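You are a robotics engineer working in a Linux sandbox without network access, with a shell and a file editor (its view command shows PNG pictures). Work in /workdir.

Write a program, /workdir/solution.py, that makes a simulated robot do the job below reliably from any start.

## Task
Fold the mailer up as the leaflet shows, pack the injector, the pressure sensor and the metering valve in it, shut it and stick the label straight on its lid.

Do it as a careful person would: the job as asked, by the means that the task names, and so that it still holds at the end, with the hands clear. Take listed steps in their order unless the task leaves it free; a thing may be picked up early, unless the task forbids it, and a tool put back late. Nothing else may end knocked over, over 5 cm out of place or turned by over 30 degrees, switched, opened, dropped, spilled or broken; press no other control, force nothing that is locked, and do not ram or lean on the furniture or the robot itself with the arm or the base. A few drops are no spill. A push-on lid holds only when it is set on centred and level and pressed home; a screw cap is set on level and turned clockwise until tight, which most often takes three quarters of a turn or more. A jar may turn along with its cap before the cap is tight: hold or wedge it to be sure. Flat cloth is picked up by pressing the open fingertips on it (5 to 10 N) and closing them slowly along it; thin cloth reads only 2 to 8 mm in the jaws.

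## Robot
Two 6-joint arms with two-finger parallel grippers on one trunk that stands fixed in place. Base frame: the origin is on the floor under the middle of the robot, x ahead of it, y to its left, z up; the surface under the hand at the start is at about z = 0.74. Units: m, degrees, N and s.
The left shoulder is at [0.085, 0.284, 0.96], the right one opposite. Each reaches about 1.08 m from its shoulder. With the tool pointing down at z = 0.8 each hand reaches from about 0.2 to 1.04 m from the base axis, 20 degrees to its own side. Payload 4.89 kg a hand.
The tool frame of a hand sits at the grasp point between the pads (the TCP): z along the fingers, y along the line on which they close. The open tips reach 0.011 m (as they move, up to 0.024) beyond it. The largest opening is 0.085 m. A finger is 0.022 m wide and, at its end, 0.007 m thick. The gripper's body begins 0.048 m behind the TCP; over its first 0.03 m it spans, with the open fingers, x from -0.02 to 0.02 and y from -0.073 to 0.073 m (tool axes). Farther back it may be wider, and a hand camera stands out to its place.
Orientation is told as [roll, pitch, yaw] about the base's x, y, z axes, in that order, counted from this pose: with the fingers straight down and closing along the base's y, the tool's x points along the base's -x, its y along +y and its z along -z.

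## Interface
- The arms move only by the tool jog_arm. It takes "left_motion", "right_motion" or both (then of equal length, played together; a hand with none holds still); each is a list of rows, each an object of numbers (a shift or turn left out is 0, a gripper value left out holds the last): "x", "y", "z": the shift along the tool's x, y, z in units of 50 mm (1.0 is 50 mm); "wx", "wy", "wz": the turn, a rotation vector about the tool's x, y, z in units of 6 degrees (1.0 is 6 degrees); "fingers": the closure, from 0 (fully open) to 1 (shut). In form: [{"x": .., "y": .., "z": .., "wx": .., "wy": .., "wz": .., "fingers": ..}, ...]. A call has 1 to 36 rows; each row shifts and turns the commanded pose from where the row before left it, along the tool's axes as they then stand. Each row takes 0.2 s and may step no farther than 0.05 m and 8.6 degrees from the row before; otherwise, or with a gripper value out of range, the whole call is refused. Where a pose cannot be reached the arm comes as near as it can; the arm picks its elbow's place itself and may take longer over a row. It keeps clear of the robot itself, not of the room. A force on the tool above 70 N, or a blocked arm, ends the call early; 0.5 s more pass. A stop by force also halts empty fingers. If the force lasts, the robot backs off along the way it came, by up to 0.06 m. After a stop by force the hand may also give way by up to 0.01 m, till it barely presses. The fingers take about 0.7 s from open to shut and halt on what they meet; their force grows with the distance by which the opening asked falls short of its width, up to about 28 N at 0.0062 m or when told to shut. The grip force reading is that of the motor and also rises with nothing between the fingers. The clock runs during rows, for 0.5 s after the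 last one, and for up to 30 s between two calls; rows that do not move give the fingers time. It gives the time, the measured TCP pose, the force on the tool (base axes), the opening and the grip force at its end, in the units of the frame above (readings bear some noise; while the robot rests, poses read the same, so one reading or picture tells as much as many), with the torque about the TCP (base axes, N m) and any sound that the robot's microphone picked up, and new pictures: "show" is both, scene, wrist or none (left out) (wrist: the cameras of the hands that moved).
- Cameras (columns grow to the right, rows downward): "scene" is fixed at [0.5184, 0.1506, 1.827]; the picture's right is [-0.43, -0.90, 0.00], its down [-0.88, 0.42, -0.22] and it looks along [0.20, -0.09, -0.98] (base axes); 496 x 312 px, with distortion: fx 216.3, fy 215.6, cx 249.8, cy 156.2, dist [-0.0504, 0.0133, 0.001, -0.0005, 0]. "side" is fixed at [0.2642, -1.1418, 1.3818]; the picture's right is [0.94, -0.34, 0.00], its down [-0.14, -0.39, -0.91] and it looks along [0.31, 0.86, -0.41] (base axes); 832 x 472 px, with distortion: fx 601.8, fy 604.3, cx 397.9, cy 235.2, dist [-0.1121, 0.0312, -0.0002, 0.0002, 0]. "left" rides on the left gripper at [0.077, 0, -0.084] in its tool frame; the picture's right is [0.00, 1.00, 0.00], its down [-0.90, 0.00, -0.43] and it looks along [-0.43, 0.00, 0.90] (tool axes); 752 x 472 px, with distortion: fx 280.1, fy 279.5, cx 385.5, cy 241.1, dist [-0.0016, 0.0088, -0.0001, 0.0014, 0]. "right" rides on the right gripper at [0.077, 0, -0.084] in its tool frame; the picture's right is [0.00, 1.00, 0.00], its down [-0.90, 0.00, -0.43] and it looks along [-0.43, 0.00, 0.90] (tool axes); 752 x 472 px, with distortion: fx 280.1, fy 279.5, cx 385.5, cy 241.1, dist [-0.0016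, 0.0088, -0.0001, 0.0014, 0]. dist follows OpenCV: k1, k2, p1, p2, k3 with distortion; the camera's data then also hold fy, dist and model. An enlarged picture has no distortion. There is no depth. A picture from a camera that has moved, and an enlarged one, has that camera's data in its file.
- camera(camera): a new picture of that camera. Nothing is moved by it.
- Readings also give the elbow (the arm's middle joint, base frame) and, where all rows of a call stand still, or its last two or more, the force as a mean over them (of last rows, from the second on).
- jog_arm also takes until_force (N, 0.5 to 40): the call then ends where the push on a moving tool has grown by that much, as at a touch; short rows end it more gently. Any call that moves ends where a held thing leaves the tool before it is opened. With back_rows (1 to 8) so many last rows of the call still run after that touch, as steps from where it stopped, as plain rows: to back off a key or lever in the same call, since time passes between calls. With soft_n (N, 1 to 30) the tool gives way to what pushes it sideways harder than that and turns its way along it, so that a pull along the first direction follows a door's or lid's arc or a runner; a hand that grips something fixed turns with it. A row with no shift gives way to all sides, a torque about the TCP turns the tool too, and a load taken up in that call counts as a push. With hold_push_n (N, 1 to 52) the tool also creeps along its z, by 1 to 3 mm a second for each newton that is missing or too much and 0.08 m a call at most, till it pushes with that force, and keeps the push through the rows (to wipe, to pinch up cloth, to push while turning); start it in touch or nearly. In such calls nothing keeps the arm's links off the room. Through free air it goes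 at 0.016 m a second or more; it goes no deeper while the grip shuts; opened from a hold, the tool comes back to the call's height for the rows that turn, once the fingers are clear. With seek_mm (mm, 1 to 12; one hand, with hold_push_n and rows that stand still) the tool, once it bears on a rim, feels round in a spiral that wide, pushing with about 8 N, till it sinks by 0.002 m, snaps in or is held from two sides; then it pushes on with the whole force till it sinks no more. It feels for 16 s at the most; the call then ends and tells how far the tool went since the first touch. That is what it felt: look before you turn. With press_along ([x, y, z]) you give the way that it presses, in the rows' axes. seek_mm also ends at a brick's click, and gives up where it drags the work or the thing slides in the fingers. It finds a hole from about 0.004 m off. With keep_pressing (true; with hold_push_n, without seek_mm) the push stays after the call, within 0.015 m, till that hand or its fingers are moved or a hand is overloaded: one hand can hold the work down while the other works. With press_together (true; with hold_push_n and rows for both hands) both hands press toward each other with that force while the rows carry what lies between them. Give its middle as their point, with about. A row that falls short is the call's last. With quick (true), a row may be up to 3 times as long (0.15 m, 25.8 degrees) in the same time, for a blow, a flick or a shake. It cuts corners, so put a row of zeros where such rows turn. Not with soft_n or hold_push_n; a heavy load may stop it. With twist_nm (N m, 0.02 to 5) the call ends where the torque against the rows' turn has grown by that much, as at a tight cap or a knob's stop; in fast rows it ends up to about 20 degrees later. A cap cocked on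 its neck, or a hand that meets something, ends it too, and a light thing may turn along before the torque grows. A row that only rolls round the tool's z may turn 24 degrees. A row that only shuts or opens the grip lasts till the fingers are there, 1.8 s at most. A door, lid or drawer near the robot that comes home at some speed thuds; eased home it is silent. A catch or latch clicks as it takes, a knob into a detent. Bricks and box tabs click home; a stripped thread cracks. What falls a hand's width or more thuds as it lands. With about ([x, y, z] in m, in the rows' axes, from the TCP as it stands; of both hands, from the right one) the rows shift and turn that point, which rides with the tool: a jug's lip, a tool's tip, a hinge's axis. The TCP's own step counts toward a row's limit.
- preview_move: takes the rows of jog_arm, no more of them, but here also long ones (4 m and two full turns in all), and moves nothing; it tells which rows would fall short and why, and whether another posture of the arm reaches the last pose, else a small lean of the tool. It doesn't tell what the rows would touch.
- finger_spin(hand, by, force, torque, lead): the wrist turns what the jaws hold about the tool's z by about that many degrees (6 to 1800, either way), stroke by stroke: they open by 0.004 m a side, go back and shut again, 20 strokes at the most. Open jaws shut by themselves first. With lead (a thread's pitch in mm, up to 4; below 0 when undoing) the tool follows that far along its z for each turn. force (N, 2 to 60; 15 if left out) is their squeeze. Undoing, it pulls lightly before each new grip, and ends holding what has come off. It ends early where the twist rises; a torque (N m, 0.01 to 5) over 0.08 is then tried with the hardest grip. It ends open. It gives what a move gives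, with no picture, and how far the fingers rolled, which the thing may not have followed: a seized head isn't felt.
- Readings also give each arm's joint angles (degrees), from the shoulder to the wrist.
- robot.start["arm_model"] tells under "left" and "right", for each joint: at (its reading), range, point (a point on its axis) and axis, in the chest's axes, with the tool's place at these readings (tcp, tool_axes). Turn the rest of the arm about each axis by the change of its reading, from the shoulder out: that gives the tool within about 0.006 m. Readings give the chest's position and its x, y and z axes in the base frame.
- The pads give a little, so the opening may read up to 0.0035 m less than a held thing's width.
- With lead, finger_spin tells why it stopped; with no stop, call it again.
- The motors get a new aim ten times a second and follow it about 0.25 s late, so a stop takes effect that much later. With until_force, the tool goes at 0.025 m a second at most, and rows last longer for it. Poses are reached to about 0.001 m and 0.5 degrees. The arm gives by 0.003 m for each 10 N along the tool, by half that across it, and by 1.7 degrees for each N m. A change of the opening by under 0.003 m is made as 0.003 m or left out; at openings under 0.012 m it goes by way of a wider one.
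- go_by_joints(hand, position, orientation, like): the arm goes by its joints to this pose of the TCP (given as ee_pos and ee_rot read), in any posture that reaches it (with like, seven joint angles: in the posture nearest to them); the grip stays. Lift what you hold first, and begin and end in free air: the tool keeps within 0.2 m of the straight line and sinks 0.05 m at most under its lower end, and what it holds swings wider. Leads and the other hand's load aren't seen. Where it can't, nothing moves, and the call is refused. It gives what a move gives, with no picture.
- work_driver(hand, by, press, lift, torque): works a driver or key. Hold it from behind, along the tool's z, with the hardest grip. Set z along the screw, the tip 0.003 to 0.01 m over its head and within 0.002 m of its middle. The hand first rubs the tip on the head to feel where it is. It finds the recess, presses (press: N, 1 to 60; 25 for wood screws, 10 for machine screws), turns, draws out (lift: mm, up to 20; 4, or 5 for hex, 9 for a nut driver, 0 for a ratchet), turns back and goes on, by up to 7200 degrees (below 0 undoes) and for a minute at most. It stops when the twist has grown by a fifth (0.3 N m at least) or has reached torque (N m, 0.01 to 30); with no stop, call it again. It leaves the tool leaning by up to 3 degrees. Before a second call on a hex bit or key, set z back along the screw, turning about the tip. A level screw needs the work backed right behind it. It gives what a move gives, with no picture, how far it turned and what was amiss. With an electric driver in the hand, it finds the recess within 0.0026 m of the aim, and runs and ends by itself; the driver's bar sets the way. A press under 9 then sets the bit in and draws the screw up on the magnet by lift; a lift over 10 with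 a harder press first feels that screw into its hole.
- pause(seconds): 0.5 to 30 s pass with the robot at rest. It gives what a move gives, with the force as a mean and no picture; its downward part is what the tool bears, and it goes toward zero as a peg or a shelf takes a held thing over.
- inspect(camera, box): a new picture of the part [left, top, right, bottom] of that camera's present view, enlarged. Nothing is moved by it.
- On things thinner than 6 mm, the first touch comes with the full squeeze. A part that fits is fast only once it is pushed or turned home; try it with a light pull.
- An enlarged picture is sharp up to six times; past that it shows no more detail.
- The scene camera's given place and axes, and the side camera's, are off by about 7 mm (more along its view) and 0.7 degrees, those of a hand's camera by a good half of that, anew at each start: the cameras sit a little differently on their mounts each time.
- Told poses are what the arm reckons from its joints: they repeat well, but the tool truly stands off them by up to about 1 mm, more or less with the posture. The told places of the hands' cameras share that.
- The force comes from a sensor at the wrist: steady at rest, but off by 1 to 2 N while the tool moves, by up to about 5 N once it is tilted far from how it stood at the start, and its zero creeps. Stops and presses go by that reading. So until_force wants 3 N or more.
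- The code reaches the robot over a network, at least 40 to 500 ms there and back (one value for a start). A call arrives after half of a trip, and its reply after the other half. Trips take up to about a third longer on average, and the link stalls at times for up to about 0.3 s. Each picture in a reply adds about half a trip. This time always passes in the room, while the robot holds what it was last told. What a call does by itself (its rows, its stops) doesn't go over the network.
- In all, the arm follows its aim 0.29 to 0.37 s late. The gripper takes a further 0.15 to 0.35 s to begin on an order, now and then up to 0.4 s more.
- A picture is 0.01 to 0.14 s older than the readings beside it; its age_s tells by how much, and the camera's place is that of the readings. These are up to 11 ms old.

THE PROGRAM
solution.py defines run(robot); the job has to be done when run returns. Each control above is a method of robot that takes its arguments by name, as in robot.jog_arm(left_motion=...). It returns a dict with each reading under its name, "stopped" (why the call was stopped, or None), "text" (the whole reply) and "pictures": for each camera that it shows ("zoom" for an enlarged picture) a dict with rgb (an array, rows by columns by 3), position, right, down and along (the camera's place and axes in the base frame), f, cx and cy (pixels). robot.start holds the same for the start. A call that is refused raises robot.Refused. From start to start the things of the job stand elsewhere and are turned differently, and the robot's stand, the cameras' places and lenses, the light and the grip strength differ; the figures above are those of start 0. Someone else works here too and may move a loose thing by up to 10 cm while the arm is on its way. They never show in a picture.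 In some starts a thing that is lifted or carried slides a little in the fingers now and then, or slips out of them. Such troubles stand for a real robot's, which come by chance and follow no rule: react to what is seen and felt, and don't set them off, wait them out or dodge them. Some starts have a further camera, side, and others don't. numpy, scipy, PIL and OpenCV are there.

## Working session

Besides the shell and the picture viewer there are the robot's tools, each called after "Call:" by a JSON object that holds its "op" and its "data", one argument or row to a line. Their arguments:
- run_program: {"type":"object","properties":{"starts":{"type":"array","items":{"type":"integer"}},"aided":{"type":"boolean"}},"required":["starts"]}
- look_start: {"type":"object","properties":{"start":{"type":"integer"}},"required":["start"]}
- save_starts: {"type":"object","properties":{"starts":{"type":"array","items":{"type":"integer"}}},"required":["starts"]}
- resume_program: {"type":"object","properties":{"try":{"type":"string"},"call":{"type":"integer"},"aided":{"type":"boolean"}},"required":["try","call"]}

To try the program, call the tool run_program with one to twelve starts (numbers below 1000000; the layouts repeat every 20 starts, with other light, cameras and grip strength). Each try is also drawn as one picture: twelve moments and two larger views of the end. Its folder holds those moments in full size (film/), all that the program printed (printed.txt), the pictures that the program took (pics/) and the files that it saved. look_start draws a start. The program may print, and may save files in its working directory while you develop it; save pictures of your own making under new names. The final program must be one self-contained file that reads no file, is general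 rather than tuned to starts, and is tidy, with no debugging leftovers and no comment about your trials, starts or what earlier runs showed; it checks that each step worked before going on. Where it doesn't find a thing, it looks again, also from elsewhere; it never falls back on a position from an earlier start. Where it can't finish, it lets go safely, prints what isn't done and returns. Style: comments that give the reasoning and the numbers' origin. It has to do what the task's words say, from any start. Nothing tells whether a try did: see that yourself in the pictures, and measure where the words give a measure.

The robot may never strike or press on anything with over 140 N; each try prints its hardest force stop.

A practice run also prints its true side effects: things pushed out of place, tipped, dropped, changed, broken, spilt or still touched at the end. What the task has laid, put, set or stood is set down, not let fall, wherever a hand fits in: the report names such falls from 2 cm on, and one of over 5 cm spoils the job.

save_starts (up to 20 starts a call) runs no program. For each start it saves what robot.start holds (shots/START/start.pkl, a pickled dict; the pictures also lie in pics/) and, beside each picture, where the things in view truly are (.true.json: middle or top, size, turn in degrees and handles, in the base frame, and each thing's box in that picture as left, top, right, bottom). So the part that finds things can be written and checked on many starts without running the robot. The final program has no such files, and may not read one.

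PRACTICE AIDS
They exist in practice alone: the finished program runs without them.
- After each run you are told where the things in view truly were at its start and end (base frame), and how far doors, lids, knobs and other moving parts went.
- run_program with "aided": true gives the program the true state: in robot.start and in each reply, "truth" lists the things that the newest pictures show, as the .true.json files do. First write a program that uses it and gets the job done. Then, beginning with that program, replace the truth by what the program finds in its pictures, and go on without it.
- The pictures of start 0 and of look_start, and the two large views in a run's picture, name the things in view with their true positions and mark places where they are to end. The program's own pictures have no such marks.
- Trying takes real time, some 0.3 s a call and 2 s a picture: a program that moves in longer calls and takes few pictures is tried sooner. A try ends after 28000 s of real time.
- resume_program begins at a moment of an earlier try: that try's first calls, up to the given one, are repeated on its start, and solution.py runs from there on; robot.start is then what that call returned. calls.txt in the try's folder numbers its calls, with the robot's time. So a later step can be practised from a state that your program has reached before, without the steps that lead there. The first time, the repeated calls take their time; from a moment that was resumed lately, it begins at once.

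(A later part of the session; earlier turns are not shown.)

```bash
cd /workdir && ls && cat src/lib.py src/box.py
```

```text
dev.py
kin.py
mk.py
pics
runs
sheet.py
shots
sim.py
sim_old.py
solution.py
src
start0
sweep.py
v
import math, pickle
import numpy as np, cv2
from scipy.spatial.transform import Rotation as Rot

DOWN = np.diag([-1.0, 1.0, -1.0])

def rot(axis, deg):
    a = np.asarray({'x': (1, 0, 0), 'y': (0, 1, 0), 'z': (0, 0, 1)}[axis] if isinstance(axis, str) else axis, float)
    return Rot.from_rotvec(a / np.linalg.norm(a) * math.radians(deg)).as_matrix()

def from_rpy(r, p, y):
    return rot('z', y) @ rot('y', p) @ rot('x', r) @ DOWN

def to_rpy(R):
    return Rot.from_matrix(R @ DOWN.T).as_euler('xyz', degrees=True)

def V(*a):
    return np.array(a, float)

class Rig:
    def __init__(s, robot):
        s.robot = robot
        s.last = robot.start
        s.cmd = {h: s.pose(h) for h in ('left', 'right')}
        s.truth = {}
        s.note(robot.start)
    def note(s, r):
        for t in r.get('truth') or []:
            s.truth[t['name']] = t
    def pose(s, h):
        return V(*s.last[h + '_ee_pos']), from_rpy(*s.last[h + '_ee_rot'])
    def force(s, h):
        return V(*s.last[h + '_contact_force'])
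    def gap(s, h):
        return s.last[h + '_finger_gap']
    def sync(s, h):
        s.cmd[h] = s.pose(h)
    def move(s, left=None, right=None, step=0.04, turn=8.0, **kw):
        """paths: lists of (p, R, closure) with None for 'as before'"""
        paths = {h: p for h, p in (('left', left), ('right', right)) if p is not None}
        n = max(len(p) for p in paths.values())
        rows = {h: [] for h in paths}
        cur = {h: s.cmd[h] for h in paths}
        for i in range(n):
            seg, k = {}, 1
            for h, path in paths.items():
                w = tuple(path[i]) + (None,) * 3 if i < len(path) else (None,) * 3
                p0, R0 = cur[h]
                p1 = p0 if w[0] is None else np.asarray(w[0], float)
                R1 = R0 if w[1] is None else w[1]
                rv = Rot.from_matrix(R0.T @ R1).as_rotvec()
                k = max(k, math.ceil(np.linalg.norm(p1 - p0) / step - 1e-6), math.ceil(np.degrees(np.linalg.norm(rv)) / turn - 1e-6))
                seg[h] = (p0, R0, p1, rv, w[2]); cur[h] = (p1, R1)
            for h, (p0, R0, p1, rv, g) in seg.items():
                for j in range(k):
                    R = R0 @ Rot.from_rotvec(rv * j / k).as_matrix()
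                    d = R.T @ (p1 - p0) / k / 0.05
                    w = np.degrees(rv) / k / 6
                    row = dict(zip(('x', 'y', 'z', 'wx', 'wy', 'wz'), map(float, np.r_[d, w])))
                    if g is not None:
                        row['fingers'] = float(g)
                    rows[h].append(row)
        N = len(next(iter(rows.values())))
        for a in range(0, N, 36):
            r = s.robot.jog_arm(**{h + '_motion': rows[h][a:a + 36] for h in rows}, **kw)
            s.last = r; s.note(r)
            extra = [l[:200] for l in r['text'].split('\n') if not l.startswith(('left_', 'right_', 'chest', 'clock', 'left joints', 'right joints'))]
            if extra: print('   >>', extra)
            elif r['stopped']: print('   >>', r['stopped'])
            if r['stopped']:
                for h in paths: s.sync(h)
                return r
        s.cmd.update(cur)
        return r
    def say(s, tag='', hands=('left', 'right')):
        r = s.last
        out = f"[{tag}] t={r['clock']}"
        for h in ([hands] if isinstance(hands, str) else hands):
            e = (s.pose(h)[0] - s.cmd[h][0]) * 1000
            out += f" | {h[0].upper()} {r[h+'_ee_pos']} {r[h+'_ee_rot']} e={np.round(e,1).tolist()} F={r[h+'_contact_force']} g={r[h+'_finger_gap']}"
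        if r['stopped']: out += ' STOP: ' + str(r['stopped'])[:70]
        extra = [l for l in r['text'].split('\n') if not l.startswith(('left_', 'right_', 'chest', 'clock', 'left joints', 'right joints', 'stopped'))]
        print(out, extra if extra else '')
    def angles(s, r=None):
        r = r or s.last
        print('   ang:', {t['name'][7:]: t['now'] for t in r.get('truth') or [] if abs(t.get('now', 0)) > 0.9}, [(t['centre'], t['yaw'], t['tilt']) for t in r.get('truth') or [] if t['name'] == 'mailer'])

SHUT, PAD_X, PAD_Y = 1.0, 11.0, 6.7
def sind(a): return math.sin(math.radians(a))
def cosd(a): return math.cos(math.radians(a))
def reach_of_tips(gap):
    return 10.5 + math.sqrt(57.5 ** 2 - (gap / 2 - 5.7) ** 2) - 44

def tool(az=0, lean=0, spin=0):
    """tool axes in the box frame; az: where the wrist leans to (0 right, 90 back)"""
    return rot(V(-sind(az), cosd(az), 0), lean) @ rot('z', 90 + spin) @ DOWN

class Frame:
    def __init__(s, xy, yaw, z=0.74):
        s.o, s.yaw, s.B = V(xy[0], xy[1], z), yaw, rot('z', yaw)
    def world(s, p):
        return s.o + s.B @ np.asarray(p, float) / 1000
    def local(s, p):
        return s.B.T @ (np.asarray(p, float) - s.o) * 1000
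    def at(s, p, T, gap=0.0, on=None, finger=None):
        """finger: a direction that picks the one finger whose tip is meant"""
        p = np.asarray(p, float)
        half = PAD_Y + gap / 2 if finger is None else PAD_Y / 2
        if on is not None:
            n = np.asarray(on, float)
            p = p + n * (PAD_X * abs(n @ T[:, 0]) + half * abs(n @ T[:, 1]))
        if finger is not None:
            p = p - T[:, 1] * np.sign(T[:, 1] @ np.asarray(finger, float)) * (gap + PAD_Y) / 2
        return s.world(p - T[:, 2] * reach_of_tips(gap)), s.B @ T, 1 - gap / 85
UP = V(0, 0, 1)
def truth_frame(g):
    t = g.truth['mailer']
    return Frame(t['centre'], t['yaw'])
def dbg(g, tag, az=30, el=25, pic=1, **kw):
    r = g.last
    short = lambda n: ''.join(w[0] for w in n.split()[1:]) if n.count(' ') > 1 else n[7:]
    ang = ' '.join(f"{short(t['name'])}={t['now']:.0f}" for t in r.get('truth') or [] if abs(t.get('now', 0)) > 1.5)
    box = [f"({t['centre'][0]:.3f} {t['centre'][1]:.3f} {t['yaw']} t{t['tilt']})" for t in r.get('truth') or [] if t['name'] == 'mailer']
    hands = ' '.join(f"{h[0].upper()} F{np.round(g.force(h)).astype(int).tolist()} e{np.linalg.norm(g.pose(h)[0] - g.cmd[h][0]) * 1000:.0f} g{g.gap(h) * 1000:.0f}" for h in ('left', 'right'))
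    print(f"[{tag}] t={r['clock']:.0f} {ang} {''.join(box)} {hands}")
    if 'SIM' in globals():
        g.robot.contacts()
        if pic: g.robot.shot(tag, az, el, **kw)
    elif pic == 2:
        c = g.side = getattr(g, 'side', None) or (g.robot.start.get('pictures') or {}).get('side') or g.robot.camera(camera='side')['pictures']['side']
        b = truth_frame(g); p = b.world(kw.get('at', (0, 0, 50))) - V(*c['position']); z = p @ c['along']
        x, y, w = c['f'] * (p @ c['right']) / z + c['cx'], c['f'] * (p @ c['down']) / z + c['cy'], kw.get('span', 0.5) / z * c['f'] / 2
        g.robot.inspect(camera='side', box=[int(x - w), int(y - w * 0.63), int(x + w), int(y + w * 0.63)])
def save(g, name):
    if 'SIM' in globals(): g.robot.save(name)
```

```bash
cd /workdir && cat src/walls.py src/roll.py src/r1.py src/r3.py src/r4.py && cat runs/025_start14/printed.txt
```

```text
HAND = {1: 'right', -1: 'left'}
def long_wall(side, angle, r, u):
    """point on the outer face of a long wall (side +1 back, -1 front) and that face's normal"""
    d, n = V(0, side * cosd(angle), sind(angle)), V(0, side * sind(angle), -cosd(angle))
    return V(u, side * 49.2, 1.45) + r * d + 1.45 * n, n

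def sided(s, az, lean, spin=0):
    return tool(az if s > 0 else 180 - az, lean, s * spin)

def park(b, s):
    return b.at((s * 170, -40, 190), sided(s, 0, 15))

def back_wall(g, b, edge):
    TR, TL, TB = tool(-90, 40), tool(180, 52), tool(160, 50, 4)
    tilt = 12
    def over(a, up=0):
        n = V(0, -sind(a), cosd(a))
        return b.at(V(-20, edge, 0) + (edge + 78) * V(0, -cosd(a), -sind(a)) + (2.9 + up) * n, TR, on=n)
    def scoop(u, z):
        return b.at((u, 211, z), TL, 85, on=UP, finger=-UP)
    g.move(right=[over(0, 110), over(0, 10)], left=[scoop(-115, 110), scoop(-115, 3)])
    g.move(right=[over(0)] + [over(a) for a in range(3, tilt + 1, 3)]); dbg(g, 'tilt', pic=0)
    g.move(left=[scoop(-72, 3)])
    TH = tool(-90, 58)
    g.move(right=[over(a) for a in range(tilt - 3, -1, -3)] + [over(0, 20), b.at((-20, 0, 25), TH, on=UP), b.at((-20, 0, 8), TH, on=UP)]); dbg(g, 'rest', pic=0)
    g.move(right=[b.at((-20, 0, -4), TH, on=UP)], step=0.004); dbg(g, 'held', pic=2)
    def lift(a, r=163, T=TL):
        p, n = long_wall(1, a, r, -72)
        return b.at(p + n * 16 * cosd(a), T, 85, on=n, finger=-UP)
    def push(a, r, u=-70, T=TB):
        p, n = long_wall(1, a, r, u)
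        return b.at(p, T, on=n)
    g.move(left=[lift(a) for a in (15, 30, 45, 60, 75)] + [lift(90, 163, TB)]); dbg(g, '90', pic=0)
    g.move(left=[lift(92, 95, TB), (None, None, SHUT)]); dbg(g, 'shut', pic=0)
    g.move(left=[push(94, 42)] + [push(a, 42) for a in (105, 120, 130, 140, 146)]); dbg(g, '146', pic=2)
    g.move(left=[push(a, 42) for a in (130, 110, 90, 72)] + [push(66, 42), push(66, 55, -175), b.at((-175, -10, 110), sided(-1, 0, 35))])
    g.move(right=[b.at((-20, 0, 15), TH, on=UP), b.at((20, -130, 70), tool(-90, 50))]); dbg(g, 'off', pic=0)

def hold(g, b, s, u, v=18, lean=10, force=40):
    T, h = tool(-90, lean), HAND[s]
    g.move(**{h: [b.at((s * u, v, 110), T, 85, on=UP), b.at((s * u, v, 8), T, 85, on=UP)]})
    g.move(**{h: [b.at((s * u, v, -4), T, 85, on=UP)]}, step=0.004)
    g.move(**{h: [()] * 5}, hold_push_n=force, press_along=(g.cmd[h][1].T @ -UP).tolist(), keep_pressing=True)

def unhold(g, b, s):
    h = HAND[s]
    g.sync(h)
    p, R = g.cmd[h]
    g.move(**{h: [(p + V(0, 0, 0.025),), ()]}, step=0.01)
    g.sync(h)
    g.move(**{h: [(p + V(0, 0, 0.11),), park(b, s)]})

def drag(g, b, to):
    T = tool()
    W = lambda f, s, z: (f.at((s * 185, 25, z), T)[0], DOWN, 1)
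    g.move(left=[W(b, -1, 120), W(b, -1, 8)], right=[W(b, 1, 120), W(b, 1, 8)])
    g.move(left=[W(b, -1, -3)], right=[W(b, 1, -3)], step=0.003)
    n = max(2, int(np.linalg.norm(to.o - b.o) / 0.006), int(abs(to.yaw - b.yaw) / 2))
    fs = [Frame(b.o + (to.o - b.o) * k, b.yaw + (to.yaw - b.yaw) * k) for k in np.linspace(0, 1, n + 1)[1:]]
    g.move(left=[W(f, -1, -3) for f in fs], right=[W(f, 1, -3) for f in fs]); dbg(g, 'dragged', pic=0)
    g.move(left=[W(to, -1, 10), W(to, -1, 120)], right=[W(to, 1, 10), W(to, 1, 120)])

def front_wall(g, b):
    hold(g, b, -1, 60)
    def push(a, lean, r=40):
        p, n = long_wall(-1, a, r, 20)
        return b.at(p, tool(-90, lean), on=n)
    T = tool(-90, 55)
    g.move(right=[b.at((20, -135, -25), T), b.at((20, -86, -25), T)] + [push(a, 55) for a in (0, 20, 40, 60, 80)] +
           [push(100, 45), push(120, 35), push(135, 30, 42), push(146, 30, 44)]); dbg(g, 'front')
    g.move(right=[push(a, 30, 42) for a in (125, 100, 75)] + [b.at((20, -95, 70), tool(-90, 30))]); dbg(g, 'front off', pic=0)

def ear_point(s, side, wall, fold, rho=30, h=16):
    hinge, n = long_wall(side, wall, h, s * 100.2)
    e, m = V(s, 0, 0) * cosd(fold) - n * sind(fold), V(s, 0, 0) * sind(fold) + n * cosd(fold)
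    return hinge - 1.45 * n + rho * e + 1.45 * m, m

def ears(g, b, s):
    h = HAND[s]
    def at(side, wall, fold, az, lean, off=0):
        p, m = ear_point(s, side, wall, fold, rho=32, h=14)
        return b.at(p + m * off, sided(s, az, lean), on=m)
    T = sided(s, -70, 28)
    g.move(**{h: [b.at((s * 135, -105, 90), T), b.at((s * 134, -80, 15), T)] +
              [at(-1, *w) for w in ((78, 10, -70, 28), (78, 40, -45, 30), (76, 70, -20, 30), (74, 100, 0, 28), (71, 130, 10, 18), (67, 155, 20, 8), (62, 175, 0, 0))]}); dbg(g, 'front ear', 60 * s + 180, 50, at=(s * 90, 0, 30), span=0.3)
    g.move(**{h: [at(-1, 76, 150, 0, 0, 8), b.at((s * 70, -15, 75), tool())]})
    T0 = sided(s, 10, 48)
    g.move(**{h: [b.at((s * 170, 0, 75), T0), b.at((s * 170, 88, 40), T0), b.at((s * 132, 84, 16), T0)] +
              [at(1, *w) for w in ((76, 10, 10, 48), (76, 40, 5, 46), (74, 70, -10, 40), (72, 100, -30, 30), (69, 130, -50, 20), (65, 155, -70, 15), (60, 175, -70, 15))]}); dbg(g, 'back ear', 60 * s, 50, at=(s * 90, 0, 30), span=0.3)
    g.move(**{h: [at(1, 74, 150, -70, 15, 8), b.at((s * 70, 10, 85), sided(s, -70, 15))]}); dbg(g, 'ears done', pic=2)


def press(g, h, force, rows=5, **kw):
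    g.move(**{h: [()] * rows}, hold_push_n=force, press_along=(g.cmd[h][1].T @ -UP).tolist(), **kw)

def brace(g, b, s, force=30):
    h = HAND[s]
    def at(a, down):
        lean = min(10, max(0, (a - 69) * 0.45))
        v, z = 49.2 + 42.8 * cosd(a) - 31 * sind(a), 1.45 + 42.8 * sind(a) + 31 * cosd(a)
        return b.at((s * 100.2, 0.4 * lean, z - down), tool(-90, lean, 90 * s), 2 * (v - PAD_Y))
    g.move(**{h: [at(56, -60), at(56, -6)]})
    g.move(**{h: [at(56, 13)]}, step=0.004); dbg(g, 'on ears', pic=0)
    g.move(**{h: [at(a, 13) for a in (62, 68, 74, 80, 86, 91, 96)]})
    dbg(g, 'braced', 60, 20, pic=1, at=(s * 100, 0, 50), span=0.3)

def flap_point(s, outer, bend, rho, v=0):
    """point on the outside face of the inner end wall, and that face's normal"""
    d = lambda a: V(s * cosd(a), 0, sind(a))
    n = -d(outer + bend + 90)
    return V(s * 103.6, v, 1.45) + 53.1 * d(outer) + 6.6 * d(outer + bend / 2) + rho * d(outer + bend) + 1.45 * n, n

def on_flap(b, s, outer, bend, rho, v, az, lean, off=0):
    p, n = flap_point(s, outer, bend, rho, v)
    return b.at(p + off * n, sided(s, az, lean), on=n)

def raise_flap(g, b, s, edge):
    h = HAND[s]
    view = dict(az=10 * s, el=15, at=(s * 100, 0, 50), span=0.3)
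    T = sided(s, -90, 58)
    u = s * 192
    edge = (edge - b.world((u, 0, 0))[0]) * 1000 / b.B[0, 1]
    g.move(**{h: [b.at((u, -120, 110), T), b.at((u, -100, -20), T), b.at((u, edge - 12, -20), T), b.at((u, edge - 12, 0), T), b.at((u - s * 2, edge - 14, 20), T)] +
              [on_flap(b, s, *w) for w in ((35, 0, 30, -26, -80, 58), (50, 0, 30, -28, -60, 56), (65, 0, 32, -26, -40, 50), (80, 0, 36, -14, -20, 42), (97, 10, 38, 0, 0, 32), (104, 25, 38, 0, 0, 25))]}); dbg(g, 'raised', **view)
    g.move(**{h: [on_flap(b, s, *w) for w in ((90, 10, 38, 0, 0, 35), (70, 0, 38, 0, 0, 48), (50, 0, 42, 0, 0, 55, 5))] + [park(b, s)]}); dbg(g, 'rest', **view)

def roll(g, b, s):
    h = HAND[s]
    view = dict(az=10 * s, el=15, at=(s * 100, 0, 50), span=0.3)
    T = lambda lean: rot('x', 14) @ sided(s, 0, lean, 90)
    def at(outer, bend, rho, lean, off=0):
        p, n = flap_point(s, outer, bend, rho, -2)
        return b.at(p + off * n, T(lean), on=n)
    g.move(**{h: [b.at((s * 222, -20, 140), T(35)), b.at((s * 212, -2, 58), T(48))] +
              [at(*w) for w in ((45, 6, 32, 48), (60, 3, 32, 46), (75, 6, 32, 42), (90, 12, 32, 36), (92, 45, 34, 28))]}); dbg(g, 'up', **view)
    g.move(**{h: [at(91, 70, 35, 18), at(91, 90, 36, 8)]}); dbg(g, 'bent', **view)
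    g.move(**{h: [at(91, 110, 38, 2), at(90, 135, 38, 0)]}); dbg(g, 'down', **view)
    home = lambda u, z, dv=0: b.at((s * (u - PAD_X), dv - 2, z), T(0))
    g.move(**{h: [home(84, 29), home(92, 28)]}); dbg(g, 'near', **view)
    g.move(**{h: [home(96.5, 28)]}, step=0.003); dbg(g, 'home', pic=2, **view)
    for z in (22, 16, 10, 4):
        g.move(**{h: [home(96.5, z, 0.12 * max(0, 20 - z))]}, step=0.003); dbg(g, f'z {z}', **view)
    p, R = g.cmd[HAND[-s]]
    for dz in (6, 12, 20, 40):
        g.move(**{HAND[-s]: [(p + V(0, 0, dz / 1000),)]}, step=0.004); dbg(g, f'release {dz}', pic=0)
    dbg(g, 'pressed', pic=2, **view)
    g.move(**{h: [home(96, 24), home(85, 28), home(85, 80)]}); dbg(g, 'let go', pic=2, **view)

def slide(g, s, by):
    h = HAND[s]
    p, R = g.cmd[h]
    g.move(**{h: [(p + by,)]}, step=0.006, hold_push_n=40, press_along=(R.T @ -UP).tolist())

def run(robot):
    g = Rig(robot)
    drag(g, truth_frame(g), Frame((0.618, -0.03), -90))
    back_wall(g, truth_frame(g), -15)
    front_wall(g, truth_frame(g))
    save(g, 'walls')
    ears(g, truth_frame(g), 1)
    unhold(g, truth_frame(g), -1)
    hold(g, truth_frame(g), 1, 100)
    ears(g, truth_frame(g), -1)
    save(g, 'ears')

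def run(robot):
    if 'SIM' in globals(): robot.preset({'front wall': (136, 54), 'back wall': (136, 59), 'ear': (172, 88)})
    g = Rig(robot)
    g.note(robot.camera(camera='scene'))
    b = truth_frame(g)
    if 'SIM' in globals(): hold(g, b, -1, 100)
    raise_flap(g, truth_frame(g), 1, EDGE)
    unhold(g, b, -1); dbg(g, 'free', pic=0)
    hold(g, truth_frame(g), 1, 35)
    raise_flap(g, truth_frame(g), -1, EDGE)
    slide(g, 1, V(0.06, 0, 0))
    unhold(g, truth_frame(g), 1); dbg(g, 'slid', pic=0)
    brace(g, truth_frame(g), -1)
    roll(g, truth_frame(g), 1)
    save(g, 'pinch')
EDGE = 0.603

def run(robot):
    if 'SIM' in globals(): robot.preset({'front wall': (130, 54), 'back wall': (146, 66), 'ear': (172, 88), 'outer wall': (104, 50)})
    g = Rig(robot)
    g.note(robot.camera(camera='scene'))
    brace(g, truth_frame(g), -1)
    roll(g, truth_frame(g), 1)
[on ears] t=146 low=48 lbe=87 lfe=90 bw=73 fw=71 (0.670 -0.030 -91.0 t0) L F[0, 0, 8] e4 g86 R F[0, 0, 0] e0 g0
[braced] t=148 lfe=89 lbe=87 low=48 bw=91 fw=91 lid=-4 (0.670 -0.030 -91.0 t0) L F[-2, 0, 10] e6 g21 R F[0, 0, -1] e0 g0
[up] t=154 riw=14 lbe=88 lfe=90 low=48 rwt=33 row=90 (0.670 -0.030 -91.0 t1) L F[0, -1, 9] e6 g17 R F[0, -2, 1] e1 g0
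[bent] t=155 riw=12 lbe=88 lfe=90 low=48 rwt=70 row=90 rfe=90 (0.670 -0.030 -91.0 t0) L F[0, -2, 9] e6 g17 R F[0, -1, 2] e1 g0
[down] t=156 riw=28 rwt=99 lbe=88 lfe=90 low=48 row=90 rfe=90 rbe=92 (0.670 -0.030 -91.0 t0) L F[0, -1, 9] e6 g17 R F[0, 1, 4] e1 g0
[near] t=158 rwt=93 riw=68 row=89 rfe=89 lfe=89 lbe=86 low=45 rbe=89 (0.670 -0.032 -91.0 t0) L F[-1, -2, 9] e7 g17 R F[-1, 8, 3] e3 g0
[home] t=159 rwt=93 riw=68 row=89 rfe=89 lfe=85 lbe=85 low=34 rbe=89 (0.670 -0.036 -91.0 t0) L F[-1, -6, 9] e7 g17 R F[0, 12, 3] e3 g0
[z 22] t=161 riw=68 rwt=93 row=89 rfe=89 lfe=85 lbe=85 low=31 rbe=89 (0.670 -0.036 -91.0 t0) L F[0, -5, 9] e7 g17 R F[-2, 10, 10] e6 g0
[z 16] t=162 riw=68 rwt=93 row=89 rfe=89 lfe=85 lbe=84 rbe=89 low=30 (0.670 -0.036 -91.0 t0) L F[-1, -5, 8] e7 g17 R F[-2, 14, 15] e9 g0
[z 10] t=164 riw=68 rwt=93 row=89 rfe=89 lfe=84 lbe=84 rbe=89 low=28 (0.670 -0.036 -91.0 t0) L F[0, -6, 8] e7 g17 R F[-1, 16, 17] e10 g0
[z 4] t=165 riw=74 row=89 rwt=90 rfe=89 lfe=81 lbe=80 rbe=89 low=20 (0.669 -0.043 -91.0 t0) L F[-1, -4, 9] e7 g17 R F[0, 5, 14] e6 g0
[release 6] t=166 riw=76 row=89 rfe=89 rwt=88 rbe=89 lfe=78 lbe=78 low=32 (0.669 -0.044 -91.0 t0) L F[-1, -1, 4] e4 g16 R F[0, 3, 9] e4 g0
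   >> ['stopped in row 2 (left hand): the held thing left the tool; the commanded pose is now the measured one']
[release 12] t=168 riw=78 row=89 rfe=89 rwt=87 rbe=89 low=36 lfe=75 lbe=74 (0.668 -0.046 -91.0 t0) L F[1, 0, 0] e0 g14 R F[-1, 0, 1] e1 g0
[release 20] t=170 low=36 lbe=74 fw=69 rfe=86 lfe=74 rbe=87 bw=67 row=54 (0.666 -0.074 -90.0 t0) L F[-1, -1, -1] e1 g14 R F[-1, 0, 0] e1 g0
[release 40] t=172 fw=69 rfe=86 rbe=87 bw=67 low=36 lbe=74 row=54 riw=43 (0.666 -0.074 -90.0 t0) L F[0, -1, -1] e1 g14 R F[0, 0, 0] e1 g0
[pressed] t=172 fw=69 rfe=86 rbe=87 bw=67 low=36 lbe=74 row=54 riw=43 (0.666 -0.074 -90.0 t0) L F[0, -1, -1] e1 g14 R F[0, 0, 0] e1 g0
[let go] t=173 low=36 lbe=74 lfe=74 riw=43 fw=69 bw=67 (0.666 -0.074 -90.0 t0) L F[-1, -1, -1] e1 g14 R F[0, 1, 0] e1 g0
```

```bash
cd /workdir
python3 sheet.py 025 zoom 1.0 2; ls runs/025_start14/pics runs/025_start14/film; cat sheet.py
```

```text
3
runs/025_start14/film:
00_136s.png
01_136s.png
02_139s.png
03_139s.png
04_148s.png
05_148s.png
06_156s.png
07_156s.png
08_165s.png
09_165s.png
10_174s.png
11_174s.png

runs/025_start14/pics:
085_scene.json
085_scene.png
096_side.json
096_side.png
097_zoom.json
097_zoom.png
107_zoom.json
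107_zoom.png
109_zoom.json
109_zoom.png
import sys,glob,cv2,numpy as np
d=sys.argv[1]; pat=sys.argv[2] if len(sys.argv)>2 else 'zoom'; sc=float(sys.argv[3]) if len(sys.argv)>3 else 0.7; n=int(sys.argv[4]) if len(sys.argv)>4 else 2
f=sorted(x for x in glob.glob(f'runs/{d}*/pics/*{pat}*.png'))
if len(sys.argv)>5: f=eval('f['+sys.argv[5]+']')
ims=[]
for x in f:
    im=cv2.resize(cv2.imread(x),(int(752*sc),int(472*sc)),interpolation=cv2.INTER_AREA); cv2.putText(im,x.split('/')[-1][:-4],(4,14),0,0.5,(0,0,255),1); ims.append(im)
while len(ims)%n: ims.append(ims[0]*0)
cv2.imwrite('v/sheet.png',np.vstack([np.hstack(ims[i:i+n]) for i in range(0,len(ims),n)])); print(len(f))
```

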